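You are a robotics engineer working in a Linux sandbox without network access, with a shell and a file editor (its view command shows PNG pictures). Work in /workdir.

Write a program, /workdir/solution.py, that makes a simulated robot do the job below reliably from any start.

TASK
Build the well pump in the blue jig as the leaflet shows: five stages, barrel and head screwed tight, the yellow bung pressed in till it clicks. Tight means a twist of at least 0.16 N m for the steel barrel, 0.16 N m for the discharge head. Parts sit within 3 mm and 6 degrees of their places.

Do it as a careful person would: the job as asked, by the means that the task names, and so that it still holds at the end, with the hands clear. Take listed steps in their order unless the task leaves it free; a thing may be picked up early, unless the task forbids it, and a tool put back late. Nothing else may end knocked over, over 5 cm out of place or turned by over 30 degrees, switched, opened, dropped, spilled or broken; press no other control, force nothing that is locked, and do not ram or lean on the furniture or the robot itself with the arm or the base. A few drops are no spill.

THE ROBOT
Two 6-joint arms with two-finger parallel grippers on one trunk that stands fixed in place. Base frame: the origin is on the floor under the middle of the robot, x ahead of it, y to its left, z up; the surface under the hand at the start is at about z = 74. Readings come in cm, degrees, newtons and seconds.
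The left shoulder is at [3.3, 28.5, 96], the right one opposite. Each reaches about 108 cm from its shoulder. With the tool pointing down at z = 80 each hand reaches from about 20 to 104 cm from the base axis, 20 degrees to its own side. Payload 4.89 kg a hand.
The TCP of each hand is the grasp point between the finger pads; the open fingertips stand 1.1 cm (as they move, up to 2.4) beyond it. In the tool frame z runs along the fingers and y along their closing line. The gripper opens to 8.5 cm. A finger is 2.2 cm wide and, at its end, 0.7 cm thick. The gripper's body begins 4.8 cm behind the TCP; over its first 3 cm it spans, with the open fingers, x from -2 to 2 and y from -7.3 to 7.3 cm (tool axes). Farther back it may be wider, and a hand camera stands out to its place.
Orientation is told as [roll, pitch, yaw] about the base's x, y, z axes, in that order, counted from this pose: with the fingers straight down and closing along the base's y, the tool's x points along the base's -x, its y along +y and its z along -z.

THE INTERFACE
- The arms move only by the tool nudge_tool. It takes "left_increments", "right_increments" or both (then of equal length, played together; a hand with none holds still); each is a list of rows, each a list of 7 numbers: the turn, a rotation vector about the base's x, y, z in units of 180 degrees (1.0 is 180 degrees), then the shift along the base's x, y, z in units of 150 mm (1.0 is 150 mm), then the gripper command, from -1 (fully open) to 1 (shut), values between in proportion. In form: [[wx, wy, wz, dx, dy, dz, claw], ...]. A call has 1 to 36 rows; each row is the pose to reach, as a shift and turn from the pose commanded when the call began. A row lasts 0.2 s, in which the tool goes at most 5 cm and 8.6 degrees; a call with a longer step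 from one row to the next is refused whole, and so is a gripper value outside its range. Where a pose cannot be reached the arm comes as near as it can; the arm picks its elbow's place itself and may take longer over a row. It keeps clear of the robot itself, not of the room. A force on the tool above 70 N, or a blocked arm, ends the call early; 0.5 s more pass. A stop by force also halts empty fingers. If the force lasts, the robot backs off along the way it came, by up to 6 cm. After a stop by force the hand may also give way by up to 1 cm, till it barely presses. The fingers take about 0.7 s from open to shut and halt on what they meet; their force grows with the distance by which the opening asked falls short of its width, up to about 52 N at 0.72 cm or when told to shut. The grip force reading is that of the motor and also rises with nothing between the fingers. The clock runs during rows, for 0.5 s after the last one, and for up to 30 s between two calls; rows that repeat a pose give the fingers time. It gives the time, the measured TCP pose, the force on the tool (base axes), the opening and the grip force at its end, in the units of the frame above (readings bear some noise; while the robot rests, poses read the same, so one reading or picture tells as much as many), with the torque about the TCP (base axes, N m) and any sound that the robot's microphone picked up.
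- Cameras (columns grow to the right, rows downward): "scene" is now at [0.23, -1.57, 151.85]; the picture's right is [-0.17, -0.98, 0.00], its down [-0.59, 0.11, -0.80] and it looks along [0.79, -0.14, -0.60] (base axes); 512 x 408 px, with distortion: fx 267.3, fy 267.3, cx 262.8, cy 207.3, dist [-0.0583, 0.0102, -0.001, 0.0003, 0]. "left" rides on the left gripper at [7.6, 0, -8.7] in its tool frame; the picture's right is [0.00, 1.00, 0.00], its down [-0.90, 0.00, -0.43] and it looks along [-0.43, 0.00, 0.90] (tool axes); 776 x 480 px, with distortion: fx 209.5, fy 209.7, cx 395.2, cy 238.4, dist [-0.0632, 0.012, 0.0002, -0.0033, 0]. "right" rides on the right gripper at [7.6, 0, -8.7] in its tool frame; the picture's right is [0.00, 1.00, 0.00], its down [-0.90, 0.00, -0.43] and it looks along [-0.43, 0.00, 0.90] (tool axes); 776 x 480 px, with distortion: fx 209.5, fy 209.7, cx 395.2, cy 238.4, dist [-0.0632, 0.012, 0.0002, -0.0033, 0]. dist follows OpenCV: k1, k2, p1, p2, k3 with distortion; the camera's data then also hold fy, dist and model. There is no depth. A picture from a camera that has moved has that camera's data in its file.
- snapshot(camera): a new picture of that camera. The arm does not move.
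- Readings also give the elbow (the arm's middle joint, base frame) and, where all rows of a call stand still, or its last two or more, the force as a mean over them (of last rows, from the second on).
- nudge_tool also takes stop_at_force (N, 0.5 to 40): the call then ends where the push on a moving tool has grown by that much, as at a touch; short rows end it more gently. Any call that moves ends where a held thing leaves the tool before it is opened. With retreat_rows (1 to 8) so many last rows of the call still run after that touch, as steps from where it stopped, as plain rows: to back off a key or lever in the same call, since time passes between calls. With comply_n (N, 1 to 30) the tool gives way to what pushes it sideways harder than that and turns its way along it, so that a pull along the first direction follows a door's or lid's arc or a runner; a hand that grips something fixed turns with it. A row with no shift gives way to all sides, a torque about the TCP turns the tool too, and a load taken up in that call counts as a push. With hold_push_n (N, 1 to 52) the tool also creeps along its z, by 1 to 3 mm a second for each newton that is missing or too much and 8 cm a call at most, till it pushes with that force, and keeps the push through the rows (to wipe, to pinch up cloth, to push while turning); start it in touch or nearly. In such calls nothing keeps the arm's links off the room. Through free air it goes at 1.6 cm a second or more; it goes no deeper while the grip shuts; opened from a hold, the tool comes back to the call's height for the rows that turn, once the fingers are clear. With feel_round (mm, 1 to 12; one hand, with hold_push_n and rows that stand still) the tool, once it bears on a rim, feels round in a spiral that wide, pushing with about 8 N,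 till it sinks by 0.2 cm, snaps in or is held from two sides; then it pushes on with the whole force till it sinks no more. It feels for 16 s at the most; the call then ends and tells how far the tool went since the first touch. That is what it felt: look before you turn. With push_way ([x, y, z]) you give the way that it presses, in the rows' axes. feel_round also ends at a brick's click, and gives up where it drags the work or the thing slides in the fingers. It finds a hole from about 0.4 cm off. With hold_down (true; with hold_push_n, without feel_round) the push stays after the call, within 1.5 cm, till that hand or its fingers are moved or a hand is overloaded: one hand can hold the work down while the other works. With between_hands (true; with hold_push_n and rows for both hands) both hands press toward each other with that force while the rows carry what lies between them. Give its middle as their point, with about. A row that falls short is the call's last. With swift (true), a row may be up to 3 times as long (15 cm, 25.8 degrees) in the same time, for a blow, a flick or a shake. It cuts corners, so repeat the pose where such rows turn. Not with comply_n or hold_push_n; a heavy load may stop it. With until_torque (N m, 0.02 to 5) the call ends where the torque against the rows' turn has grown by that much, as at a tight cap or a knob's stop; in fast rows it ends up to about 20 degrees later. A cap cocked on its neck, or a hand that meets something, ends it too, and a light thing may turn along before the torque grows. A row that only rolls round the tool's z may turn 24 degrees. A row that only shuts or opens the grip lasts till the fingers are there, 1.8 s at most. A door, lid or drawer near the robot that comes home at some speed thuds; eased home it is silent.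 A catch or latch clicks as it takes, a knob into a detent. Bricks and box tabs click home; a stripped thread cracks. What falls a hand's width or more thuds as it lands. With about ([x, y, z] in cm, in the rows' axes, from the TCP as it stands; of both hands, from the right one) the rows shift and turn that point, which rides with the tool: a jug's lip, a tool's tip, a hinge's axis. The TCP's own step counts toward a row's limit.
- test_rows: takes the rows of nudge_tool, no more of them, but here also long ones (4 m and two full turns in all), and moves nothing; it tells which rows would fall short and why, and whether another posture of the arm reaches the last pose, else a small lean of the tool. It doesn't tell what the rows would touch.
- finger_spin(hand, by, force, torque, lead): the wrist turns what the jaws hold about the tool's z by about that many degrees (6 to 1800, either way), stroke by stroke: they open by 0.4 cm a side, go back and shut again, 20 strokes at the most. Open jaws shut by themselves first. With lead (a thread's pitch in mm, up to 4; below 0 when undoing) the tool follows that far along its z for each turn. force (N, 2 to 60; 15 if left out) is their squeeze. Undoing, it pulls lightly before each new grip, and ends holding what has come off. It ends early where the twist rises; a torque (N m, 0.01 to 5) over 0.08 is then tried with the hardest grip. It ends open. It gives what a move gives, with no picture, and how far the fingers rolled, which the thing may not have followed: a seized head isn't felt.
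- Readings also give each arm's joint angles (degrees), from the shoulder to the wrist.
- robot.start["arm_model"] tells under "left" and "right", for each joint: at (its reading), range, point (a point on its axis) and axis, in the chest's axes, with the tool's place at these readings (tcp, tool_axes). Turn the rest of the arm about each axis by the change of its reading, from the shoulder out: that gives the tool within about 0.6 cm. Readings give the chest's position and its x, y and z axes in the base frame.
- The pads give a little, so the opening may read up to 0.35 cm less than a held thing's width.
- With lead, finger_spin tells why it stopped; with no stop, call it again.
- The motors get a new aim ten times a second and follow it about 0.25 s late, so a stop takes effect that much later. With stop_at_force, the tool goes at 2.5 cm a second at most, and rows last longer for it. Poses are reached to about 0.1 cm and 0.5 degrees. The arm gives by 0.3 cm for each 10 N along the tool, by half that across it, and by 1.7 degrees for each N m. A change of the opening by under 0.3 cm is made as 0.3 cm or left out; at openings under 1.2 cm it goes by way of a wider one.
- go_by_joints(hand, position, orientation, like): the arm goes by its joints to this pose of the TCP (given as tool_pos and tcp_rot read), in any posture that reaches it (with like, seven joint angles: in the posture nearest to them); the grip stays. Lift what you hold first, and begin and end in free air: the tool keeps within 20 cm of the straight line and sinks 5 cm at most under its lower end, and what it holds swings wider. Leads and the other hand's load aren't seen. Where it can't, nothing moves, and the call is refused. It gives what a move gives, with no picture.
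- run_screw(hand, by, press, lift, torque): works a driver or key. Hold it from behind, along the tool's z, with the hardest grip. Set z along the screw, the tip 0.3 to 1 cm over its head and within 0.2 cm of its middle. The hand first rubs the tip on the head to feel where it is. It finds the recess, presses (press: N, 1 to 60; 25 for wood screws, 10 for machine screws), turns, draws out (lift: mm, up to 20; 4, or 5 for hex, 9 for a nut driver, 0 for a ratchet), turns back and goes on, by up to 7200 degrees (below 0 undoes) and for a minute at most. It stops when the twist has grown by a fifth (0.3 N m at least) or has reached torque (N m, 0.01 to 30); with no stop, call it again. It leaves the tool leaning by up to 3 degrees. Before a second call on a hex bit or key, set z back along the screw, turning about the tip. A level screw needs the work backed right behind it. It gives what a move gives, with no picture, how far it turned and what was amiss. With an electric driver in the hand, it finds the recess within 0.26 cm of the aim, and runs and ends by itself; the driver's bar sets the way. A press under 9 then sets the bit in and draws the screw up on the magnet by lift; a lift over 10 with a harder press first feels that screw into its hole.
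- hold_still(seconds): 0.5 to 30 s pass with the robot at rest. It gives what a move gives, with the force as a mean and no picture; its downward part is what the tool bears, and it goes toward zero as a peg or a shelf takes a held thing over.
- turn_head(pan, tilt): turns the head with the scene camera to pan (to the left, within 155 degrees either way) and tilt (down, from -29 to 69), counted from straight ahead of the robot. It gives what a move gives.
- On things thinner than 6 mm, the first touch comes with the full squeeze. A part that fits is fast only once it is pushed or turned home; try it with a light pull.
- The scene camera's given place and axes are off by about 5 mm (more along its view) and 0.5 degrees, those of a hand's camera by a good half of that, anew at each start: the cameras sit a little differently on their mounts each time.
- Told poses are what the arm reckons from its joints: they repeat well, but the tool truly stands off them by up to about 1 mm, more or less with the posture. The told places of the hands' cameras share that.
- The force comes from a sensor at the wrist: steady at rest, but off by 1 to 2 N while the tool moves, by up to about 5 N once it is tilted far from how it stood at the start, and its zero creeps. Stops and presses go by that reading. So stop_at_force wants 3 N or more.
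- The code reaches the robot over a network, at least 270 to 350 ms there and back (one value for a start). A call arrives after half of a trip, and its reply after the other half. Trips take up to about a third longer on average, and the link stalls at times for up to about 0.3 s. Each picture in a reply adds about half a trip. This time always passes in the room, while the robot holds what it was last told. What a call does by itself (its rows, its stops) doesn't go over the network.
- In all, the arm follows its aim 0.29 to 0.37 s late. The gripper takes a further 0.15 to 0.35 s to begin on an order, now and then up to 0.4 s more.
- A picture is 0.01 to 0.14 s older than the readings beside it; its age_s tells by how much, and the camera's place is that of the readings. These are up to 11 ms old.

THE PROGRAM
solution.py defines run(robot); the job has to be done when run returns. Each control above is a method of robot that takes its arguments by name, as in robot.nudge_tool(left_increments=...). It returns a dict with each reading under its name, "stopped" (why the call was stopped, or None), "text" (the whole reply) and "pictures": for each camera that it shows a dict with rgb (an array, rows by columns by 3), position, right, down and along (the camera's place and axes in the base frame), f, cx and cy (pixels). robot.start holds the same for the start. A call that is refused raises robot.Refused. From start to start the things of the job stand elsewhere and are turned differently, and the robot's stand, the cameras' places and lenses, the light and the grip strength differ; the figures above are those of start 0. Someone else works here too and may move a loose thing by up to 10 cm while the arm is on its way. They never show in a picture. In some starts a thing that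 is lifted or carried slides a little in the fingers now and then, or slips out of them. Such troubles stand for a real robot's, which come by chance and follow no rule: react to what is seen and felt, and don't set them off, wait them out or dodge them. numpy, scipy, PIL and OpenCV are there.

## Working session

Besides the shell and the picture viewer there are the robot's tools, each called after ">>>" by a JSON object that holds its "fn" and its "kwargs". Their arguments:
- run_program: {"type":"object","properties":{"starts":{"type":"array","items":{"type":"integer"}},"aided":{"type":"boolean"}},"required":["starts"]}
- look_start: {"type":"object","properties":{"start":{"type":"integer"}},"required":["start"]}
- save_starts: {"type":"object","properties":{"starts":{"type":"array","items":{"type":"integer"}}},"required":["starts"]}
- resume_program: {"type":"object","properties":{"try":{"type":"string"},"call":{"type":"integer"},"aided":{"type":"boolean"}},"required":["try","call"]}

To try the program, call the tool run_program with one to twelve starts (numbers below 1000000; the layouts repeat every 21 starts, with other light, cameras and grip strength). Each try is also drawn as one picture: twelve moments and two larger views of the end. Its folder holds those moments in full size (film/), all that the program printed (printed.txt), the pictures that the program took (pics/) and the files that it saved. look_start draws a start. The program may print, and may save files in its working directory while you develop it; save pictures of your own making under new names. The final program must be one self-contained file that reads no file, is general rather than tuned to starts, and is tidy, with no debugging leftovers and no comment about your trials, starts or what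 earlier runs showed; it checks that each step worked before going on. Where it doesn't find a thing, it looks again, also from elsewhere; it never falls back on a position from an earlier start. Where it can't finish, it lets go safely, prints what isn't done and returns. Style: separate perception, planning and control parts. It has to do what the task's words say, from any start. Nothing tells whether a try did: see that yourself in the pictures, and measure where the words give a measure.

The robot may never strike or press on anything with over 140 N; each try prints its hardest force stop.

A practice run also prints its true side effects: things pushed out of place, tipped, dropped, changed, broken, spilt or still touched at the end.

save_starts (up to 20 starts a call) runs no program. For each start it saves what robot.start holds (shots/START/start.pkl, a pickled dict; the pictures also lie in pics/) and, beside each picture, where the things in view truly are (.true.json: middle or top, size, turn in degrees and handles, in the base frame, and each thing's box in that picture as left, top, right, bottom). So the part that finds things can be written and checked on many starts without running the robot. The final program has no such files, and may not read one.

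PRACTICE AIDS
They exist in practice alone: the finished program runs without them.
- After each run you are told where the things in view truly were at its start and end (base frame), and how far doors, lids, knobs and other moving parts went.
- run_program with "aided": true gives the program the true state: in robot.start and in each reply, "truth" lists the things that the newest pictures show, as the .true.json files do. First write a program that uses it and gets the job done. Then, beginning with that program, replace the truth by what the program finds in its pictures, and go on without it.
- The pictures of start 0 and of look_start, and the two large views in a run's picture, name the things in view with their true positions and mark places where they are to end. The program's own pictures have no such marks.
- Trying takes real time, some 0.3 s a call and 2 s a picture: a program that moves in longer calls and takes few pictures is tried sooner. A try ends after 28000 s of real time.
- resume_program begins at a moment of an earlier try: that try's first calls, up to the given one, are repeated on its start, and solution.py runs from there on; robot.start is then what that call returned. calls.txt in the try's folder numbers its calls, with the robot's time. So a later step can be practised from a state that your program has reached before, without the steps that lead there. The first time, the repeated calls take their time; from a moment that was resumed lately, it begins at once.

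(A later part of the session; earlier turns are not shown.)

```bash
cd /workdir; cat src/a_base.py src/b_shapes.py
```

```text
"""Builds the well pump in the blue jig.

Units are cm, degrees and newtons; places are in the robot's base frame.
The file has five parts: geometry, the parts' shapes, perception, planning and control.
"""
import copy
import itertools
import math
from dataclasses import dataclass, field
from functools import cached_property, lru_cache

import cv2
import numpy as np
from scipy import ndimage
from scipy.spatial import ConvexHull, cKDTree
from scipy.spatial.transform import Rotation

# ======================================================================================
# Geometry
# ======================================================================================

UP = np.array([0.0, 0.0, 1.0])
LEVEL = np.array([1.0, 1.0, 0.0])
TOOL_DOWN = np.diag([-1.0, 1.0, -1.0])


class Trouble(Exception):
    """A step that could not be done."""


class Dropped(Trouble):
    """A part has left the fingers."""


def unit(v):
    return v / np.linalg.norm(v, axis=-1, keepdims=True)


def wrap(angle, period=360.0):
    return (angle + period / 2) % period - period / 2


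def heading(azimuth):
    a = np.radians(azimuth)
    return np.stack([np.cos(a), np.sin(a), np.zeros_like(a)], -1)


def azimuth_of(v):
    return math.degrees(math.atan2(v[1], v[0]))


def cross(a, b):
    return np.array([a[1] * b[2] - a[2] * b[1], a[2] * b[0] - a[0] * b[2], a[0] * b[1] - a[1] * b[0]])


def turn(axis, angle):
    """The matrix of a turn about an axis."""
    return cv2.Rodrigues(unit(np.asarray(axis, float)) * math.radians(angle))[0]


def turn_vector(rot):
    return Rotation.from_matrix(rot).as_rotvec(degrees=True)


def from_turn_vector(vector):
    return cv2.Rodrigues(np.radians(np.asarray(vector, float)))[0]


def angle_about(a, b, axis):
    return math.degrees(math.atan2(cross(a, b) @ axis, a @ b - (a @ axis) * (b @ axis)))


def leaning(azimuth, lean):
    """Tool axes: fingers down, leaning so that they point toward the azimuth, camera on top."""
    return turn(UP, azimuth) @ turn([0, 1, 0], -lean) @ turn(UP, 180) @ TOOL_DOWN


@dataclass(frozen=True)
class Pose:
    """A place and three axes (the columns of rot)."""
    pos: np.ndarray
    rot: np.ndarray = field(default_factory=lambda: np.eye(3))

    def __matmul__(self, other):
        return Pose(self.apply(other.pos), self.rot @ other.rot)

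    def apply(self, points):
        return np.asarray(points) @ self.rot.T + self.pos

    def inverse(self):
        return Pose(-self.rot.T @ self.pos, self.rot.T)

    def shifted(self, shift):
        return Pose(self.pos + shift, self.rot)

    def turned(self, rot, about):
        return Pose(about + rot @ (self.pos - about), rot @ self.rot)

    def spun(self, angle):
        """The pose turned about its own z."""
        return Pose(self.pos, self.rot @ turn(UP, angle))

    @property
    def axis(self):
        return self.rot[:, 2]

    @property
    def yaw(self):
        return azimuth_of(self.rot[:, 0])

    @property
    def tilt(self):
        return math.degrees(math.acos(np.clip(self.axis[2], -1, 1)))


def line(start, goal, step=3.0, swing=7.0):
    """Evenly spaced poses from the start, which is left out, to the goal."""
    shift, spin = goal.pos - start.pos, turn_vector(goal.rot @ start.rot.T)
    count = max(1, math.ceil(max(np.linalg.norm(shift) / step, np.linalg.norm(spin) / swing)))
    return [Pose(start.pos + shift * k / count, from_turn_vector(spin * k / count) @ start.rot)
            for k in range(1, count + 1)]


def upright(place, yaw=0.0):
    return Pose(np.asarray(place, float), turn(UP, yaw))


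def on_side(middle, azimuth, length):
    """The pose of a round thing that lies with its top toward the azimuth; its x points down."""
    axis = heading(azimuth)
    return Pose(middle - axis * length / 2, np.column_stack([-UP, cross(axis, -UP), axis]))
# ======================================================================================
# Shapes of the gripper and of the work
# ======================================================================================

BENCH = 74.0
PAD_HALF_WIDTH = 1.1


def tip_length(gap):
    """How far the fingertips stand beyond the TCP at this opening."""
    return float(np.interp(gap, [0, 1.5, 3.3, 4.4, 5.5, 6.0, 7.0, 8.5], [2.36, 2.38, 2.27, 2.14, 1.95, 1.84, 1.54, 1.03]))


def slab(half_width, section):
    """Corners of a solid that has this (y, z) section and reaches half_width to either side in x."""
    return np.array([[side * half_width, y, z] for side in (-1, 1) for y, z in section])


def gripper_solids(gap):
    """Convex solids, by their corners in tool axes, that cover the fingers and the palm."""
    pad, tip = gap / 2, tip_length(gap)
    solids = [slab(2.0, [(-2.4, -4.8), (2.4, -4.8), (4.2, -7.5), (4.2, -9.0), (-4.2, -9.0), (-4.2, -7.5)])]
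    for mirror in ([1, 1, 1], [1, -1, 1]):
        solids.append(slab(PAD_HALF_WIDTH, [(pad, tip), (pad + 0.75, tip), (pad + 1.4, tip - 3.9), (pad, tip - 3.9)]) * mirror)
        solids.append(slab(1.95, [(pad + 0.2, tip - 3.9), (pad + 2.9, tip - 3.9), (7.3, -9.0), (0.5, -8.0)]) * mirror)
    return solids


def pads(gap):
    return gripper_solids(gap)[1::2]


def block(low, high):
    return np.array([[x, y, z] for x in (low[0], high[0]) for y in (low[1], high[1]) for z in (low[2], high[2])])


WRIST_SOLIDS = [np.vstack([block((6.6, -1.5, -11.8), (10.0, 1.5, -8.4)), block((3.0, -1.5, -14.0), (5.0, 1.5, -11.5))]),
                block((-5.5, -3.0, -13.0), (0.0, 3.0, -9.0)),
                np.vstack([heading(np.arange(0, 360, 45.0)) * 4.3 + UP * z for z in (-10.3, -17.0)])]


def rectangle(half_x, half_y, height):
    return np.array([[half_x, half_y, height], [-half_x, half_y, height],
                     [-half_x, -half_y, height], [half_x, -half_y, height]])


def cylinder_points(radius, height):
    ring = heading(np.linspace(0, 360, int(8 + 8 * radius), endpoint=False)) * radius
    walls = [ring + UP * z for z in np.linspace(0, height, int(height / 1.2) + 2)]
    return np.vstack(walls + [ring[::2] / 2 + UP * height])


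RED, GREEN, BLUE = np.eye(3)
JIG_PLATE, JIG_FLOOR, JIG_POCKET, JIG_WALL = (5.13, 6.15), 0.8, 2.93, 1.0
POCKET_FLOOR, POCKET_DEPTH = BENCH + 1.0, 1.0
FOOT_HALF, FOOT_HEIGHT = 2.83, 1.0
HEAD_HALF = 2.25


@dataclass(frozen=True, eq=False)
class Kind:
    """A round part, standing upright; heights count from its foot.

    profile: (radius, height of its top) of the cylinders that it is stacked from; bore: the radius of a wide hole.
    cues: rings (colour class, radius, height, least share) by which it is found.
    edges: circles (radius, height, colour mix that falls outward, side) by which it is measured;
    a side of "far" or "near" keeps only the arc that is on the silhouette.
    grip: the fingers' opening on it, the height of the pads' lowest corners and how far these stay behind its axis.
    flats: the angle between the faces that the pads lie on, or zero where they take a round wall.
    lean: how far the fingers lean from upright when they hold it.
    """
    name: str
    count: int
    profile: tuple
    cues: tuple = ()
    edges: tuple = ()
    grip: tuple = (0.0, 0.0, 0.0)
    bore: float = 0.0
    flats: float = 0.0
    lean: float = 35.0

    @cached_property
    def radius(self):
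        return max(radius for radius, _ in self.profile)

    @property
    def height(self):
        return self.profile[-1][1]

    @property
    def grip_width(self):
        return self.grip[0]

    @property
    def is_long(self):
        return self.height > 10.0

    @cached_property
    def rims(self):
        """Points on the lower and the upper rim of each cylinder."""
        ring, feet = heading(np.arange(0, 360, 18.0)), (0.0, *(top for _, top in self.profile))
        return np.array([np.vstack([ring * radius + UP * foot, ring * radius + UP * top])
                         for (radius, top), foot in zip(self.profile, feet)])

    @cached_property
    def flip(self):
        """The part turned end for end, in its own axes."""
        return Pose(UP * self.height, turn([1, 0, 0], 180))

    def resting(self, rot, place):
        """The pose with these axes in which it touches the bench's level, with its middle over the place."""
        foot = (place - rot[:, 2] * self.height / 2) * LEVEL
        return Pose(foot + UP * (BENCH - (self.rims @ rot[2]).min()), rot)


HOUSING = Kind("suction housing", 1, ((3.9, 0.2), (3.0, 1.0), (2.76, 5.0), (2.3, 5.2)),
               (("grey", 1.9, 5.2, 0.8), ("thing", 2.5, 5.0, 0.8), ("thing", 2.4, 1.0, 0.8), ("bench", 5.0, 2.0, 0.5)),
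               ((2.76, 5.0, RED, ""), (1.11, 5.2, -RED, "")), (5.5, 2.2, 0.6))
BAND = Kind("strainer band", 1, ((3.0, 2.0),),
            (("thing", 2.9, 2.0, 0.55), ("bench", 1.7, 1.2, 0.7), ("bench", 3.9, 1.2, 0.6)),
            ((3.0, 2.0, RED, ""), (2.77, 2.0, -RED, "")), (6.0, 0.25, 0.5), bore=2.77)
IMPELLER = Kind("impeller", 5, ((2.2, 0.85), (0.8, 1.6)),
                (("pale", 1.7, 0.85, 0.85), ("bench", 3.0, 0.6, 0.6), ("shade", 0.2, 1.6, 0.4)),
                ((2.21, 0.85, RED, ""), (1.18, 0.85, -RED, ""), (0.8, 1.6, RED, "")), (4.4, 0.12, 0.22))
DIFFUSER = Kind("diffuser", 5, ((2.75, 1.7), (2.45, 1.95)),
                (("black", 2.3, 1.8, 0.8), ("black", 1.5, 1.7, 0.8), ("bench", 3.7, 1.0, 0.6)),
                ((2.75, 1.7, RED - GREEN, "far"), (2.75, 0.0, RED - GREEN, "near"), (0.9, 1.25, 2 * GREEN - RED, "")),
                (5.5, 0.2, 0.4))
BUSH = Kind("bronze bush", 1, ((0.75, 1.4),),
            (("warm", 0.58, 1.4, 0.7), ("shade", 0.1, 1.4, 0.4), ("bench", 1.6, 0.8, 0.75)),
            ((0.69, 1.4, RED, ""), (0.45, 1.4, -RED, "")), (1.5, 0.3, 0.35))
SEAT = Kind("valve seat", 1, ((2.75, 1.2), (1.05, 2.0)),
            (("blue", 2.2, 1.2, 0.85), ("bench", 3.6, 0.7, 0.6)),
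            ((2.74, 1.2, BLUE - RED, "far"), (2.72, 1.2, BLUE, "near"), (1.67, 1.2, -BLUE, ""), (0.77, 2.0, -BLUE, "")),
            (5.5, 0.15, 0.35))
POPPET = Kind("valve poppet", 1, ((2.0, 0.4), (1.35, 1.9)),
              (("red", 1.6, 0.5, 0.85), ("red", 0.6, 1.9, 0.85), ("bench", 2.9, 0.6, 0.6)),
              ((2.0, 0.4, RED - GREEN, "far"), (2.0, 0.0, RED - GREEN, "near"), (1.25, 1.9, RED, "")), (2.7, 0.65, 0.4))
SPRING = Kind("valve spring", 1, ((1.65, 1.7),),
              (("thing", 1.57, 0.9, 0.45), ("bench", 0.6, 0.9, 0.7), ("bench", 2.6, 0.9, 0.7)),
              ((1.65, 1.65, RED, "far"), (1.65, 0.1, RED, "near"), (1.48, 1.65, -RED, "near"), (1.48, 0.1, -RED, "far")),
              (3.3, 0.15, 0.35), bore=1.48)
HEAD = Kind("discharge head", 1, ((2.75, 1.1), (3.0, 2.15), (2.35, 4.3)),
            (("warm", 1.8, 4.3, 0.8), ("brass", 2.7, 2.2, 0.5), ("shade", 0.8, 4.3, 0.7), ("bench", 4.2, 2.0, 0.5)),
            ((1.38, 4.3, -RED, ""), (3.0, 2.15, RED - GREEN, "far")), (4.5, 2.75, 0.55), flats=45.0)
BUNG = Kind("yellow bung", 1, ((1.38, 0.55), (1.85, 0.78), (1.0, 2.0)),
            (("brass", 1.4, 0.8, 0.85), ("brass", 0.4, 2.0, 0.85), ("bench", 2.7, 0.8, 0.6)),
            ((1.84, 0.76, RED - BLUE, "far"), (1.84, 0.76, RED, "near"), (0.97, 2.0, RED, "")), (2.0, 0.9, 0.35))
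SHAFT = Kind("pump shaft", 1, ((1.0, 4.0), (0.55, 12.4), (0.38, 14.0)), (), ((0.32, 14.0, RED, ""),), (1.0, 7.5, 0.6))
BARREL = Kind("steel barrel", 1, ((3.0, 12.2),), (), ((3.0, 12.2, RED, ""), (2.8, 12.2, -RED, "")),
              (6.0, 8.7, 0.55), bore=2.8, lean=42.0)
STAND = Kind("shaft stand", 1, ((3.3, 3.0),),
             (("pale", 1.7, 3.0, 0.7), ("pale", 2.2, 3.0, 0.7), ("bench", 4.3, 2.0, 0.5)))
JIG = Kind("jig", 1, ((8.0, 1.8),), (("blue", 4.7, 0.8, 0.85), ("blue", 2.0, 0.8, 0.85), ("bench", 8.6, 0.5, 0.45)))
LOOSE_KINDS = (SEAT, POPPET, BUNG, DIFFUSER, IMPELLER, HEAD, HOUSING, STAND, BARREL, BAND, SPRING, BUSH)
REVERSIBLE = (BARREL, BAND, BUSH, SPRING)
SHAFT_IN_STAND = 0.4


@dataclass(eq=False)
class Thing:
    """A thing on the bench; the pose is that of its foot, with z along its axis.

    either_way: its ends look alike, and nothing is known yet of which is its foot.
    """
    kind: Kind
    pose: Pose
    score: float = 1.0
    either_way: bool = False

    @property
    def middle(self):
        return self.pose.apply(UP * self.kind.height / 2)

    @property
    def standing(self):
        return self.pose.tilt < 1.0

    @property
    def lying(self):
        return abs(self.pose.axis[2]) < 0.7

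    @property
    def tumbled(self):
        """Whether it lies in a way in which its edges cannot be measured."""
        return not (self.standing or (self.lying and self.kind is BARREL))

    def surface(self):
        return self.pose.apply(cylinder_points(self.kind.radius, self.kind.height))

    def solid(self):
        ring = heading(np.arange(0, 360, 30.0)) * self.kind.radius * 1.03
        return self.pose.apply(np.vstack([ring, ring + UP * self.kind.height]))

    def distance(self, other):
        """The level distance between the two things' axes."""
        mine, theirs = (t.pose.apply(UP * np.linspace(0.1, 0.9, 9)[:, None] * t.kind.height) for t in (self, other))
        return np.linalg.norm((mine[:, None] - theirs)[..., :2], axis=-1).min()


@dataclass(frozen=True)
class Step:
    """A picture of the leaflet.

    seat: the height of the part's foot over the pocket's floor when it is home.
    guide: the part of the pump by which it is aimed. push: the hardest push that it may need.
    key: the angle after which its square or hexagon fits again.
    catch: how far over its seat it first meets its thread or its snap.
    """
    kind: Kind
    seat: float
    guide: Kind
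    push: float = 8.0
    key: float = 0.0
    catch: float = 0.0

    @property
    def entered(self):
        """The height of the part's foot when it has gone as far as a plain push takes it."""
        return POCKET_FLOOR + self.seat + self.catch


STAGE, THREAD_LENGTH, THREAD_LEAD = 1.7, 0.45, 0.15
STEPS = (Step(HOUSING, 0.0, JIG, 12.0, 90.0), Step(BAND, 1.6, HOUSING), Step(SHAFT, 1.2, HOUSING),
         *(step for k in range(5) for step in (Step(IMPELLER, 5.2 + STAGE * k, SHAFT, 34.0, 60.0),
                                               Step(DIFFUSER, 5.0 + STAGE * k, IMPELLER, 12.0))),
         Step(BUSH, 13.6, SHAFT, 25.0), Step(SEAT, 13.5, SHAFT, 25.0), Step(POPPET, 14.7, SEAT, 20.0),
         Step(SPRING, 15.2, POPPET), Step(BARREL, 3.7, SEAT, 10.0, catch=THREAD_LENGTH),
         Step(HEAD, 14.8, BARREL, 10.0, catch=THREAD_LENGTH), Step(BUNG, 18.5, HEAD, 4.0, catch=0.12))
```

```bash
cd /workdir; cat src/c1_view.py src/c2_detect.py src/c3_fit.py
```

```text
# ======================================================================================
# Perception
# ======================================================================================

EDGE_BLOOM = 0.4  # pixels by which bright faces seem to grow


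class View:
    """A picture of a hand camera, with the pose of the tool that it was taken from."""
    MOUNT = Pose(np.array([7.6, 0.0, -8.7]), turn([0, 1, 0], -25.46) @ turn(UP, 90))

    def __init__(self, picture, tool, gap, mount=np.zeros(6)):
        self.rgb = np.ascontiguousarray(picture["rgb"], np.uint8)
        self.focal = np.array([picture["f"], picture.get("fy", picture["f"])])
        self.centre = np.array([picture["cx"], picture["cy"]])
        self.dist = np.array(picture.get("dist", np.zeros(5)), float)
        self.tool, self.gap = tool, gap
        self.set_mount(mount)
        self.clear = self._clear_of_gripper()

    def set_mount(self, correction):
        self.camera = self.tool @ Pose(correction[:3], from_turn_vector(correction[3:])) @ self.MOUNT

    def project(self, points):
        local = (points - self.camera.pos) @ self.camera.rot
        depth = np.maximum(local[..., 2], 0.3 * np.linalg.norm(local, axis=-1))
        x, y = local[..., 0] / depth, local[..., 1] / depth
        k1, k2, p1, p2, k3 = self.dist
        r2 = x * x + y * y
        radial = 1 + r2 * (k1 + r2 * (k2 + r2 * k3))
        bent = np.stack([x * radial + 2 * p1 * x * y + p2 * (r2 + 2 * x * x),
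                         y * radial + p1 * (r2 + 2 * y * y) + 2 * p2 * x * y], -1)
        return bent * self.focal + self.centre

    @staticmethod
    def read(image, pixels):
        """The image's values at pixels of any array shape."""
        flat = np.asarray(pixels, np.float32).reshape(-1, 2)
        grid = np.pad(flat, ((0, -len(flat) % 512), (0, 0))).reshape(-1, 512, 2)
        values = cv2.remap(image, grid, None, cv2.INTER_LINEAR).astype(np.float32)
        return values.reshape(-1, *image.shape[2:])[:len(flat)].reshape(*pixels.shape[:-1], *image.shape[2:])

    def sees(self, pixels):
        return self.read(self.clear, pixels) > 0.99

    def _clear_of_gripper(self):
        return self._clear_of([self.tool.apply(solid) for solid in gripper_solids(self.gap)])

    def _clear_of(self, solids):
        mask = np.ones(self.rgb.shape[:2], np.float32)
        for solid in solids:
            pixels = self.project(solid).astype(np.float32)
            cv2.fillConvexPoly(mask, cv2.convexHull(pixels).round().astype(np.int32), 0.0)
        return cv2.erode(mask, np.ones((5, 5)), borderValue=0)

    def past(self, solids):
        """The view with these convex solids, too, counted as hiding what is behind them."""
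        view = copy.copy(self)
        view.clear = self.clear * self._clear_of(solids)
        return view

    def whole(self):
        """The view with nothing counted as hidden, for things that are nearer than the fingers."""
        view = copy.copy(self)
        view.clear = self._clear_of([])
        return view


@dataclass
class Outline:
    """Edge points of a thing. Going `out` across an edge, the mix `colour` of red, green and blue falls."""
    points: np.ndarray
    along: np.ndarray
    out: np.ndarray
    colour: np.ndarray

    @staticmethod
    def join(outlines):
        return Outline(*(np.concatenate([getattr(o, name) for o in outlines])
                         for name in ("points", "along", "out", "colour")))

    @staticmethod
    def circle(radius, height, colour, count=48):
        out = heading(np.arange(count) * 360.0 / count)
        return Outline(out * radius + UP * height, np.cross(UP, out), out, np.tile(colour, (count, 1)))

    @staticmethod
    def polygon(corners, colour, count=12, trim=0.08):
        """Corners run anticlockwise, seen from above."""
        share = np.linspace(trim, 1 - trim, count)[:, None]
        sides = []
        for a, b in zip(corners, np.roll(corners, -1, 0)):
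            along = np.tile(unit(b - a), (count, 1))
            sides.append(Outline(a + share * (b - a), along, np.cross(along, UP), np.tile(colour, (count, 1))))
        return Outline.join(sides)

    def only(self, keep):
        return Outline(self.points[keep], self.along[keep], self.out[keep], self.colour[keep])

    def facing(self, eye):
        """The sine of the angle under which the wall below each edge point is seen from the eye."""
        return np.sum(unit(eye - self.points) * self.out, 1)

    def drawn(self, view, pose):
        """Pixels of the points and the outward normals in the picture."""
        pixels = view.project(pose.apply(self.points))
        along = unit(view.project(pose.apply(self.points + 0.01 * self.along)) - pixels)
        out = view.project(pose.apply(self.points + 0.01 * self.out)) - pixels
        normals = along[:, ::-1] * [1, -1]
        return pixels, normals * np.sign(np.sum(normals * out, 1))[:, None]


def edge_strength(view, outline, pixels, normals):
    """The relative fall of each point's colour mix across the edge; pixels may have leading axes."""
    inner, outer = view.read(view.rgb, pixels - 0.9 * normals), view.read(view.rgb, pixels + 0.9 * normals)
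    return np.sum((inner - outer) * outline.colour, -1)


def best_shift(view, outline, pose, reach):
    """The shift in the picture, up to reach pixels, that lays the outline best on edges."""
    pixels, normals = outline.drawn(view, pose)
    steps = np.arange(-math.ceil(reach), math.ceil(reach) + 1.0)
    shifts = np.stack(np.meshgrid(steps, steps), -1).reshape(-1, 2)
    shifts = shifts[np.linalg.norm(shifts, axis=1) <= reach + 0.5]
    spots = pixels + shifts[:, None]
    score = np.sum(np.tanh(edge_strength(view, outline, spots, normals) / 40) * view.sees(spots), 1)
    return shifts[np.argmax(score)]


def find_edges(view, outline, pose, reach, shift=0.0):
    """Where the edges lie, within reach pixels of the outline: which points, their pixels and normals."""
    pixels, normals = outline.drawn(view, pose)
    offsets = np.arange(-reach - 0.5, reach + 0.51, 0.5)
    along = normals[:, ::-1] * [1, -1]
    spots = pixels + shift + offsets[:, None, None] * normals
    strength = sum(edge_strength(view, outline, spots + side * along, normals) for side in (-1, 0, 1)) / 3
    peak = np.argmax(strength * (1 - 0.3 * (offsets / offsets[-1]) ** 2)[:, None], 0)
    index, inner = np.arange(len(peak)), np.clip(peak, 1, len(offsets) - 2)
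    before, top, after = (strength[inner + k, index] for k in (-1, 0, 1))
    fine = np.clip(0.5 * (before - after) / np.minimum(before - 2 * top + after, -1e-3), -1, 1)
    found = pixels + shift + (offsets[inner] + 0.5 * fine)[:, None] * normals
    good = (peak == inner) & (top > 7) & view.sees(found)
    return good, found[good], normals[good]


def robust_solve(residuals, start, sigma, middle=None):
    """Least squares on pixel residuals, with outliers faded out and a normal prior on each parameter."""
    x, middle = np.array(start, float), np.zeros(len(start)) if middle is None else middle
    for _ in range(4):
        r = residuals(x)
        jacobian = np.stack([(residuals(x + 1e-3 * e) - r) / 1e-3 for e in np.eye(len(x))], 1)
        scale = max(0.45, 1.5 * np.median(np.abs(r))) if len(r) else 1.0
        weight = 1 / (1 + (r / scale) ** 2) ** 1.5
        normal = jacobian.T @ (jacobian * weight[:, None]) + np.diag(1 / np.square(sigma))
        x -= np.linalg.solve(normal, jacobian.T @ (weight * r) + (x - middle) / np.square(sigma))
    return x
def ramp(value, low, high):
    return np.clip((value - low) / (high - low), 0, 1)


def colour_classes(view):
    """Maps, from 0 to 1, of how each pixel's colour compares with that of the bench's green mat."""
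    logs = np.log(cv2.GaussianBlur(view.rgb.astype(np.float32), (0, 0), 0.6) + 8)
    tone = np.stack([logs[..., 0] - logs[..., 1], logs[..., 2] - logs[..., 1], logs[..., 1]], -1)
    greenish = (tone[..., 0] < -0.2) & (tone[..., 1] < -0.04) & (tone[..., 2] > 4.0) & (view.clear > 0)
    if greenish.sum() > 500:
        tone -= np.median(tone[greenish], 0)
    red, blue, light = tone[..., 0], tone[..., 1], tone[..., 2]
    thing = ramp(np.hypot(red - 0.03, blue), 0.11, 0.25)
    warm = ramp(red, 0.15, 0.28) * ramp(red, 0.9, 0.75)
    neutral = warm * ramp(red - blue, 0.55, 0.4)
    return {"thing": thing, "bench": 1 - thing, "warm": warm * ramp(light, -0.75, -0.5),
            "grey": neutral * ramp(light, -0.6, -0.4), "pale": neutral * ramp(light, -0.15, 0.1),
            "black": warm * ramp(light, -0.35, -0.55), "shade": ramp(light, 0.1, -0.3),
            "blue": ramp(blue - red, 0.2, 0.45), "red": ramp(red, 0.65, 0.85),
            "brass": warm * ramp(red - blue, 0.35, 0.6)}


class BenchMap:
    """A grid over part of the bench on which things are looked for, in one or more views."""
    CELL = 0.3

    def __init__(self, views, low, high):
        xs, ys = (np.arange(a, b, self.CELL, dtype=np.float32) for a, b in zip(low, high))
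        x, y = np.meshgrid(xs, ys, indexing="ij")
        self.cells = np.stack([x, y, np.full_like(x, BENCH)], -1)
        self.views = views
        self.classes = [{name: (255 * level).astype(np.uint8) for name, level in colour_classes(view).items()}
                        for view in views]
        self.pixels = {}

    def layer(self, index, name, height):
        """A colour class, as it looks on the level plane at that height; zero where it is hidden."""
        view = self.views[index]
        if (index, height) not in self.pixels:
            self.pixels[index, height] = view.project(self.cells + UP * height).astype(np.float32)
        shown, clear = (cv2.remap(image, self.pixels[index, height], None, cv2.INTER_LINEAR)
                        for image in (self.classes[index][name], view.clear))
        return shown * clear / 255, clear

    def kernel(self, points):
        half = math.ceil(np.abs(points).max() / self.CELL) + 1
        spots = points / self.CELL + half
        kernel = np.histogram2d(*spots.T, bins=2 * half + 1, range=[[-0.5, 2 * half + 0.5]] * 2)[0]
        return (kernel / kernel.sum()).astype(np.float32)

    def score(self, cues):
        """How well each cell fits cues (colour class, points round it, height, least share), over all views."""
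        total, weights = 0.0, 1e-3
        kernels = [self.kernel(points) for _, points, _, _ in cues]
        for index, view in enumerate(self.views):
            fit, weight = 1.0, unit(view.camera.pos - self.cells)[..., 2] ** 6
            for (name, _, height, least), kernel in zip(cues, kernels):
                shown, clear = (cv2.filter2D(m, -1, kernel) for m in self.layer(index, name, height))
                share = shown / np.maximum(clear, 1e-3)
                fit = fit * ramp(share, 0.4 * least, least) * (0.85 + 0.15 * share)
                weight = weight * ramp(clear, 0.5, 0.9)
            total, weights = total + fit * weight, weights + weight
        return total / np.maximum(weights, 0.05)

    def candidates(self, kind, floor=0.3):
        """Places where a thing of this kind may be, best first."""
        self.pixels = {}
        if kind is BARREL:
            return self._lying_barrels(floor)
        ring = heading(np.arange(0, 360, 3.0))[:, :2]
        score = self.score([(name, ring * radius, height, least) for name, radius, height, least in kind.cues])
        return [Thing(kind, upright(self.cells[cell]), value) for cell, value in self.peaks(score, kind.radius, floor)]

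    def peaks(self, score, radius, floor):
        """(cell, score) of the cells that are the best within the radius, best first."""
        score = cv2.GaussianBlur(score, (0, 0), 0.7)
        cells = np.argwhere((score > floor) & (score == ndimage.maximum_filter(score, int(2 * radius / self.CELL))))
        return sorted(((tuple(cell), float(score[tuple(cell)])) for cell in cells), key=lambda peak: -peak[1])

    def furniture(self):
        """Cells where no view shows the mat, and that join up with the map's border."""
        mat = np.max([self.layer(index, "bench", 0.0)[0] for index in range(len(self.views))], 0)
        covered = ndimage.grey_closing((mat < 0.5).astype(np.uint8), (7, 7), mode="nearest")
        labels = ndimage.label(ndimage.grey_opening(covered, (7, 12), mode="nearest"))[0]
        return np.isin(labels, np.r_[labels[0], labels[-1], labels[:, 0], labels[:, -1]]) & (labels > 0)

    def _lying_barrels(self, floor):
        def patch(lengths, widths, angle):
            u, v = np.meshgrid(lengths, widths)
            return (u.reshape(-1, 1) * heading(angle) + v.reshape(-1, 1) * heading(angle + 90))[:, :2]

        half, radius, angles = BARREL.height / 2, BARREL.radius, np.arange(0, 180, 10.0)
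        length, width = np.arange(-half + 0.3, half, 0.2), np.arange(-1.2, 1.3, 0.2)
        scores = np.array([self.score([("warm", patch(length, width, angle), 2 * radius - 0.2, 0.95),
                                       ("bench", patch(length, [-radius - 1.0, radius + 1.0], angle), radius, 0.85),
                                       ("bench", patch([-half - 2.0, half + 2.0], width, angle), radius, 0.3)])
                           for angle in angles])
        best = angles[np.argmax(scores, 0)]
        return [Thing(BARREL, on_side(self.cells[cell] + UP * radius, best[cell], BARREL.height), score, either_way=True)
                for cell, score in self.peaks(scores.max(0), radius, floor)]
def outline_of(edges, eye):
    """The circles of a part that can be seen from the eye, which is given in the part's axes."""
    circles = []
    for radius, height, colour, side in edges:
        circle = Outline.circle(radius, height, colour, int(24 + 12 * radius))
        facing = circle.facing(eye)
        shown = {"": np.isfinite(facing), "far": facing < -0.03, "near": facing > 0.03, "end": facing > 0.55 * facing.max()}
        if side == "end":
            circle.out = np.tile(UP if height else -UP, (len(facing), 1))
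        circles.append(circle.only(shown[side]))
    return Outline.join(circles)


def fit_circles(edges, views, pose, freedom, reach=0.0):
    """Lays a part's circles on the edges in the views.

    freedom: how far the pose may be off, along and about its own x, y and z; reach: how far to search first.
    Returns the pose and the share of the outline that lies on edges.
    """
    def moved(x):
        return pose @ Pose(x[:3], from_turn_vector(x[3:6]))

    def residuals(x):
        at = moved(x)
        return np.concatenate([np.sum((view.project(at.apply(outline.points)) - pixels) * normals, 1)
                               + x[6] * np.sign(outline.colour.sum(1)) for view, outline, pixels, normals in seen])

    sigma = np.r_[np.maximum(freedom, 1e-3), 0.3]
    middle = np.r_[np.zeros(6), EDGE_BLOOM]
    x = middle
    for width in (2.0, 1.5, 1.5):
        seen, visible = [], 0
        for view in views:
            at = moved(x)
            outline = outline_of(edges, at.inverse().apply(view.camera.pos))
            pixels_per_cm = view.focal[0] / np.linalg.norm(at.pos - view.camera.pos)
            shift = best_shift(view, outline, at, reach * pixels_per_cm) if reach and width > 1.5 else 0.0
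            good, pixels, normals = find_edges(view, outline, at, width, shift)
            seen.append((view, outline.only(good), pixels, normals))
            visible += view.sees(view.project(at.apply(outline.points))).sum()
        if sum(len(pixels) for _, _, pixels, _ in seen) < 8:
            return pose, 0.0
        x = robust_solve(residuals, x, sigma, middle)
    return moved(x), float(np.sum(np.abs(residuals(x)) < 0.7) / max(visible, 20))


def polygon_yaw(views, pose, corners, radii, height):
    """The turn about the pose's z to a corner of a bright polygon whose corners reach through the radii."""
    angles = np.arange(0, 360, 3.0)
    spots = pose.apply(np.array([heading(angles) * radius + UP * height for radius in radii]))
    level = sum(view.read(view.rgb, view.project(spots))[..., 0].mean(0) for view in views)
    return math.degrees(np.angle(np.mean(level * np.exp(1j * corners * np.radians(angles))))) / corners


def square_foot_yaw(views, pose):
    """The turn about the pose's z to the sides of the housing's square foot."""
    foot = Outline.polygon(rectangle(FOOT_HALF, FOOT_HALF, FOOT_HEIGHT), RED, 24, 0.1)
    foot = foot.only(np.linalg.norm(foot.points[:, :2], axis=1) > 3.05)
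    yaws = np.arange(-45, 45, 0.5)
    scores = np.zeros(len(yaws))
    for view in views:
        for k, yaw in enumerate(yaws):
            at = pose @ Pose(np.zeros(3), turn(UP, yaw))
            eye = at.inverse().apply(view.camera.pos)
            passing = foot.points + (eye - foot.points) * (HOUSING.height - FOOT_HEIGHT) / (eye[2] - FOOT_HEIGHT)
            pixels, normals = foot.drawn(view, at)
            shown = (np.linalg.norm(passing[:, :2], axis=1) > 2.9) & view.sees(pixels)
            scores[k] += np.sum(np.tanh(edge_strength(view, foot, pixels, normals) / 80) * shown)
    return float(yaws[np.argmax(ndimage.gaussian_filter1d(scores, 2, mode="wrap"))])


def calibrate(views, jig):
    """How a camera sits on its mount and where the jig is, from views of the jig from several sides."""
    plate = Outline.polygon(rectangle(*JIG_PLATE, 0.0), BLUE, 16)
    pocket = Outline.polygon(rectangle(JIG_POCKET, JIG_POCKET, JIG_WALL), -BLUE, 10)
    middle = np.r_[np.zeros(6), jig.pos[:2], BENCH + JIG_FLOOR, 0.0, EDGE_BLOOM]
    sigma = np.r_[[0.3] * 6, 3.0, 3.0, 0.1, 5.0, 0.5]

    def placed(x):
        for view in views:
            view.set_mount(x[:6])
        return Pose(x[6:9], turn(UP, x[9]))

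    def residuals(x):
        at = placed(x)
        return np.concatenate([np.sum((view.project(at.apply(outline.points)) - pixels) * normals, 1)
                               + x[10] * outline.colour[:, 2] for view, outline, pixels, normals in seen])

    x = middle
    for reach, width in ((18, 2.0), (4, 2.0), (0, 1.5), (0, 1.5)):
        seen, at = [], placed(x)
        for view in views:
            eye = at.inverse().apply(view.camera.pos)
            wall_pixels = -pocket.facing(eye) * JIG_WALL * view.focal[0] / np.linalg.norm(eye)
            outline = Outline.join([plate, pocket.only(wall_pixels > 1.5)])
            good, pixels, normals = find_edges(view, outline, at, width, best_shift(view, outline, at, reach))
            seen.append((view, outline.only(good), pixels, normals))
        x = robust_solve(residuals, robust_solve(residuals, x, sigma, middle), sigma, middle)
    if np.sum(np.abs(residuals(x)) < 0.7) < 30 * len(views):
        raise Trouble("the jig's edges were not found")
    return x[:6], placed(x)


def keyed(kind, views, pose):
    """The pose, turned so that its x meets a side of the part's square or octagon, or a corner of its hexagon."""
    if kind is HOUSING:
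        return pose.spun(square_foot_yaw(views, pose))
    if kind is IMPELLER:
        return pose.spun(wrap(polygon_yaw(views, pose, 6, (0.52, 0.56, 0.6), kind.height) + 30, 60))
    if kind is HEAD:
        radii = HEAD_HALF * np.array([1.01, 1.035, 1.06])
        return pose.spun(wrap(polygon_yaw(views, pose, 8, radii, kind.height) + 22.5, 45))
    return pose


def measure(kind, views, pose, freedom, reach):
    """The pose of a part that is thought to be at this one, or None if the views do not show it."""
    views = [view.whole() for view in views] if kind is SHAFT else views
    pose, support = fit_circles(kind.edges, views, pose, freedom, reach)
    return pose if support > 0.3 else None
```

```bash
cd /workdir; cat src/c3b_shadow.py src/c4_scene.py src/d_kin.py
```

```text
class Silhouettes:
    """Finds a part that lies in any way, by what the views show besides the mat, the jig and the known things."""

    def __init__(self, views, jig, known):
        self.views = views
        self.evidence = [self._evidence(view, jig, known) for view in views]

    @staticmethod
    def _evidence(view, jig, known):
        """From 1 where a pixel shows something unknown to -0.7 where it shows mat or jig; 0 where it cannot tell."""
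        classes = colour_classes(view)
        plate = jig.pose.apply(np.vstack([rectangle(*np.add(JIG_PLATE, 0.15), z) for z in (0.0, JIG_FLOOR)]))
        bolts = [jig.pose.apply(corner + block((-0.7, -0.7, 0), (0.7, 0.7, 0.5)))
                 for corner in rectangle(*np.subtract(JIG_PLATE, 1.0), JIG_FLOOR)]
        solids = [thing.pose.apply(rims * [1.06, 1.06, 1]) for thing in known for rims in thing.kind.rims]
        blue_jig = classes["blue"] * (view.whole().clear - view.whole().past([plate]).clear)
        unknown = classes["thing"] * (1 - cv2.dilate(blue_jig, np.ones((3, 3))))
        return (1.7 * unknown - 0.7) * view.past(solids + bolts).clear

    def lumps(self, kind, bench, allowed, count=3):
        """The places on a map's grid where most of what is unknown lies."""
        seen = np.array([view.read(evidence, view.project(bench.cells + UP * 0.5)) * (unit(view.camera.pos - bench.cells)[..., 2] > 0.55)
                         for view, evidence in zip(self.views, self.evidence)])
        filled = (seen.max(0) > 0.3) * (np.minimum(seen, 0).sum(0) > -0.5) * allowed
        size = 0.7 * max(kind.radius, kind.height / 4)
        density = cv2.GaussianBlur(filled.astype(np.float32), (0, 0), size / bench.CELL)
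        return [bench.cells[cell] for cell, _ in bench.peaks(density, 2 * size + 1.0, 0.02)[:count]]

    def overlap(self, kind, pose):
        """How much of the unknown a part in this pose covers, less what sticks out round it, and its area; in cm2."""
        total = area = 0.0
        for view, evidence in zip(self.views, self.evidence):
            scale = view.focal[0] / np.linalg.norm(pose.apply(UP * kind.height / 2) - view.camera.pos)
            rims = view.project(pose.apply(kind.rims))
            margin = math.ceil(0.35 * scale)
            low = np.maximum(rims.min((0, 1)).astype(int) - margin - 1, 0)
            high = np.maximum(rims.max((0, 1)).astype(int) + margin + 2, 0)
            window = evidence[low[1]:high[1], low[0]:high[0]]
            if window.size == 0:
                continue
            mask = np.zeros(window.shape, np.uint8)
            for pixels in rims:
                cv2.fillConvexPoly(mask, cv2.convexHull(((pixels - low) * 16).astype(np.int32)), 255, cv2.LINE_AA, 4)
            if kind.bore:
                ends = view.project(pose.apply(kind.rims[0] * [*[kind.bore / kind.radius] * 2, 1])) - low
                size, hole = cv2.intersectConvexConvex(*(cv2.convexHull(end) for end in np.split(ends.astype(np.float32), 2)))
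                if size > 1:
                    cv2.fillConvexPoly(mask, (hole * 16).astype(np.int32), 0, cv2.LINE_AA, 4)
            around = cv2.dilate(mask, np.ones((2 * margin + 1,) * 2, np.uint8)) - mask
            total += (np.vdot(mask, window) - np.vdot(around, np.maximum(window, 0))) / (255 * scale ** 2)
            area += np.sum(mask[window != 0], dtype=float) / (255 * scale ** 2)
        return total, area

    def climb(self, kind, start, steps):
        """Improves a guess (score, axes, place) by single moves; the place's z is the part's height over the bench."""
        def rated(rot, place):
            cover, area = self.overlap(kind, kind.resting(rot, place).shifted(UP * place[2]))
            return cover - 0.05 * area * min(place[2], 1.0), rot, place

        best = rated(*start[1:])
        for step in steps:
            angle = math.degrees(step / max(kind.radius, kind.height / 2))
            moves = [(np.eye(3), way * step) for way in np.vstack([np.eye(3), -np.eye(3)])]
            moves += [(turn(way, angle), np.zeros(3)) for way in np.vstack([np.eye(3)[:2], -np.eye(3)[:2]])]
            for _ in range(5):
                before = best
                for spin, shift in moves:
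                    if best[2][2] + shift[2] >= 0:
                        best = max(best, rated(best[1] @ spin, best[2] + shift), key=lambda guess: guess[0])
                if best is before:
                    break
        return best

    def find(self, kind, places):
        """The part near one of the places, in the pose that fits best, or None."""
        attitudes = [np.eye(3), kind.flip.rot]
        for azimuth in np.arange(0, 360, 15.0 if kind.is_long else 45.0):
            attitudes += [turn(UP, azimuth) @ turn([0, 1, 0], tilt) for tilt in ((90,) if kind.is_long else (25, 90, 150))]
        first = 1.5 if kind.is_long else kind.radius / 4
        guesses = [self.climb(kind, (0, rot, place - UP * BENCH), [first]) for place in places for rot in attitudes]
        guesses = sorted(guesses, key=lambda guess: -guess[0])[:6]
        guesses = [self.climb(kind, guess, first / np.array([2, 4, 8, 16])) for guess in guesses]
        if not guesses:
            return None
        _, rot, place = max(guesses, key=lambda guess: guess[0])
        pose = kind.resting(rot, place).shifted(UP * place[2])
        if kind in REVERSIBLE and pose.axis[2] < 0:
            pose = pose @ kind.flip
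        cover, area = self.overlap(kind, pose)
        return Thing(kind, pose, cover / max(area, 1.0), kind in REVERSIBLE)
def best_views(views, thing, count=2):
    """The views that show the thing wholly, from near and from steeply above."""
    def merit(view):
        toward = view.camera.pos - thing.middle
        return view.sees(view.project(thing.surface())).mean() ** 3 * unit(toward)[2] ** 2 / np.linalg.norm(toward)

    return sorted(views, key=merit, reverse=True)[:count]


def confirm(thing, views, reach=0.7):
    """Measures a thing on the bench by its edges; the score falls where they are missing."""
    kind, views = thing.kind, best_views(views, thing)
    if thing.lying:
        ends, pose = [(kind.radius, height, RED, "end") for height in (0.0, kind.height)], thing.pose
        for search in (reach, 0.0):
            pose, support = fit_circles(ends, views, pose, [0, 1, 1, 8, 0, 0], search)
    elif kind.edges:
        views = [view.whole() for view in views] if kind is SHAFT else views
        pose, support = fit_circles(kind.edges, views, thing.pose, [1, 1, 0, 0, 0, 0], reach)
    else:
        return thing
    return Thing(kind, pose, thing.score * float(ramp(support, 0.3, 0.65)))


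class Scene:
    """What is known of the bench: the loose things, the jig with the pump in it, and the furniture behind."""
    LOW, HIGH = np.array([55.0, -78.0]), np.array([120.0, 78.0])
    LEAFLET_SLOPE = 0.5

    def __init__(self, views, jig):
        self.jig = Thing(JIG, Pose(np.r_[jig.pos[:2], BENCH], jig.rot))
        self.things, self.pump, self.held = [], [], []
        bench = BenchMap(views, self.LOW, self.HIGH)
        furniture = bench.furniture()
        self.room_map = ndimage.distance_transform_edt(~furniture) * bench.CELL
        self.walls = self._walls(bench, furniture)
        self.take_stock(bench)

    def _walls(self, bench, furniture):
        """Points on the cartons, which rise straight up, and on the leaflet, which leans back."""
        brown = np.max([bench.layer(index, "brass", 0.0)[0] for index in range(len(bench.views))], 0)
        brown = ndimage.uniform_filter(brown * furniture, (15, 25)) / (ndimage.uniform_filter(furniture * 1.0, (15, 25)) + 1e-3)
        points = []
        for column in range(0, furniture.shape[1], 4):
            covered = np.flatnonzero(furniture[:, column] & (bench.cells[:, column, 0] > self.jig.pose.pos[0]))
            if len(covered) and bench.cells[covered[0], column, 0] > self.jig.pose.pos[0] + JIG.radius:
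                foot = bench.cells[covered[0], column]
                slope = 0.0 if brown[covered[0], column] > 0.6 else self.LEAFLET_SLOPE
                points += [foot + [slope * z + depth, 0, z] for z in np.arange(0, 26, 1.5) for depth in (0, 4)]
        return np.array(points).reshape(-1, 3)

    def room(self, place):
        """How far a place on the mat is from its end or from the furniture."""
        cell = np.clip(np.round((place[:2] - self.LOW) / BenchMap.CELL), 0, np.array(self.room_map.shape) - 1)
        return self.room_map[tuple(cell.astype(int))]

    def is_free(self, thing):
        others = self.things + [self.jig]
        return (self.room(thing.middle) > 0.6 * thing.kind.radius
                and all(thing.distance(o) > 0.7 * (thing.kind.radius + o.kind.radius) for o in others))

    def missing(self, kind):
        """How many things of this kind are neither known on the bench nor in a hand nor in the pump."""
        return kind.count - sum(thing.kind is kind for thing in self.things + self.pump) - self.held.count(kind)

    def take_stock(self, bench):
        """Adds the missing things that the map shows, the most distinct kinds first."""
        for kind in filter(self.missing, LOOSE_KINDS):
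            found = [confirm(t, bench.views) for t in bench.candidates(kind, 0.15) if self.is_free(t)]
            for thing in sorted(found, key=lambda t: -t.score):
                if thing.score > 0.17 and self.missing(kind) and self.is_free(thing):
                    self.things.append(thing)
                    if kind is STAND and self.missing(SHAFT):
                        self.things.append(Thing(SHAFT, thing.pose.shifted(UP * SHAFT_IN_STAND)))

    def update(self, view, target):
        """Measures the target anew and forgets neighbours that have gone; then looks near by for what is missing."""
        seen = confirm(Thing(target.kind, target.pose), [view], 1.0)
        target.pose = seen.pose if seen.score > 0.5 else target.pose
        bare = colour_classes(view)["bench"] * view.clear
        for thing in list(self.things):
            if thing is target or (target.kind is SHAFT and thing.distance(target) < 2.0):
                gone = seen.score <= 0.5
            else:
                near = np.linalg.norm((thing.middle - target.middle)[:2]) < 20
                gone = (near and view.read(bare, view.project(thing.surface())).mean() > 0.7
                        and confirm(Thing(thing.kind, thing.pose), [view]).score < 0.3)
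            if gone:
                self.things.remove(thing)
        if any(map(self.missing, LOOSE_KINDS)):
            self.take_stock(BenchMap([view], target.middle[:2] - 20, target.middle[:2] + 20))

    def of_kind(self, kind):
        return [thing for thing in self.things if thing.kind is kind]

    def pump_top(self):
        return max((t.pose.pos[2] + t.kind.height for t in self.pump), default=POCKET_FLOOR + POCKET_DEPTH)

    def obstacles(self, without=None, with_pump=True):
        jig = Outline.join([Outline.polygon(rectangle(*JIG_PLATE, JIG_FLOOR + 0.5), BLUE, 18, 0.0),
                            Outline.polygon(rectangle(JIG_POCKET + 0.6, JIG_POCKET + 0.6, JIG_FLOOR + JIG_WALL), BLUE)])
        solid = [thing.surface() for thing in self.things + self.pump * with_pump if thing is not without]
        return np.vstack([self.walls, self.jig.pose.apply(jig.points)] + solid)

    def free_spots(self, near):
        """Places on the mat with room all round, the best first."""
        spots = np.array([[x, y, BENCH] for x in np.arange(68.0, 95.0, 2.0) for y in np.arange(-50.0, 51.0, 2.0)])
        room = np.minimum(cKDTree(self.obstacles()[:, :2]).query(spots[:, :2])[0], [self.room(spot) for spot in spots])
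        cost = 0.15 * np.linalg.norm((spots - near)[:, :2], axis=1) - np.minimum(room, 12.0) + 0.1 * np.abs(spots[:, 0] - 82)
        return [spots[k] for k in np.argsort(cost) if room[k] > 5.0]
# ======================================================================================
# Planning
# ======================================================================================


class Kinematics:
    """Closed-form kinematics of one arm, elbow up, with the link sizes of the robot's arm model."""
    LOW = np.array([-170.0, -60.0, 14.0, -250.0, 20.0, -172.0])
    HIGH = np.array([170.0, 110.0, 150.0, 60.0, 160.0, 172.0])

    def __init__(self, start, hand):
        self.inward = -1.0 if hand == "left" else 1.0
        model = start["arm_model"][hand]
        chest = Pose(np.array(start["chest position"]), np.array(start["chest axes"]).T)
        points = chest.apply(np.array(model["point"]))
        normal = unit(chest.rot @ np.array(model["axis"][1]))
        along_wrist = unit(chest.rot @ np.array(model["axis"][5]))
        self.base = np.array([*points[0][:2], points[1][2]])
        flat = [p - normal * ((p - self.base) @ normal) for p in points]
        self.upper = np.linalg.norm(flat[3] - self.base)
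        self.fore = np.linalg.norm(flat[4] - flat[3])
        self.side = (points[5] - self.base) @ normal
        reach = chest.apply(model["tcp"]) - points[5]
        self.wrist = abs(reach @ along_wrist)
        self.hand = math.sqrt(reach @ reach - self.wrist ** 2)

    def chain(self, q):
        """The tool's pose and the points elbow, forearm's end, wrist's side and wrist's middle."""
        ahead = heading(q[0])
        normal = cross(UP, ahead)

        def in_plane(angle):
            return UP * math.cos(math.radians(angle)) + ahead * math.sin(math.radians(angle))

        elbow = self.base + self.upper * in_plane(q[1])
        end = elbow + self.fore * in_plane(q[1] + q[2])
        link = in_plane(q[1] + q[2] + q[3])
        side = end + self.side * normal
        middle = side + self.wrist * link
        z = turn(link, -q[4]) @ normal
        x = turn(z, q[5]) @ -link
        return Pose(middle + self.hand * z, np.column_stack([x, cross(z, x), z])), np.array([elbow, end, side, middle])

    def solve(self, pose, checked=True):
        """Joint angles for a tool pose, or None if it is out of comfortable reach."""
        z = pose.axis
        middle = pose.pos - self.hand * z - self.base
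        first = azimuth_of(middle) - math.degrees(math.asin(np.clip(self.side / math.hypot(*middle[:2]), -1, 1)))
        ahead = heading(first)
        normal = cross(UP, ahead)
        link = unit(cross(z, normal))
        end = middle - self.wrist * link
        out, high = end @ ahead, end[2]
        bend = (out ** 2 + high ** 2 - self.upper ** 2 - self.fore ** 2) / (2 * self.upper * self.fore)
        if checked and abs(bend) > 1:
            return None
        elbow = math.acos(np.clip(bend, -1, 1))
        shoulder = math.atan2(out, high) - math.atan2(self.fore * math.sin(elbow), self.upper + self.fore * math.cos(elbow))
        shoulder, elbow = math.degrees(shoulder), math.degrees(elbow)
        q = np.array([first, shoulder, elbow, angle_about(UP, link, normal) - shoulder - elbow,
                      -angle_about(normal, z, link), angle_about(-link, pose.rot[:, 0], z)])
        return q if not checked or (np.all(q >= self.LOW) and np.all(q <= self.HIGH)) else None

    def swing(self, start, goal):
        """Poses along an even motion of the joints, each within a row's reach of the one before."""
        a, b = self.solve(start, checked=False), self.solve(goal, checked=False)
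        count = 1
        while True:
            poses = [start] + [self.chain(a + (b - a) * k / count)[0] for k in range(1, count)] + [goal]
            longest = max(max(np.linalg.norm(p.pos - o.pos) / 4.0, np.linalg.norm(turn_vector(p.rot @ o.rot.T)) / 8.0)
                          for o, p in zip(poses, poses[1:]))
            if longest <= 1:
                return poses[1:]
            count = math.ceil(count * longest)

    def outward(self, place):
        """The azimuth from the shoulder to a place."""
        return azimuth_of(place - self.base)

    def raised(self, pose, height):
        """The pose lifted to at least that height, and drawn toward the shoulder as far as the reach needs."""
        lifted = pose.shifted(UP * max(0.0, height - pose.pos[2]))
        for back in np.arange(0, 25, 1.0):
            drawn = lifted.shifted(-back * heading(self.outward(pose.pos)))
            if self.solve(drawn) is not None:
                return drawn
        return lifted
```

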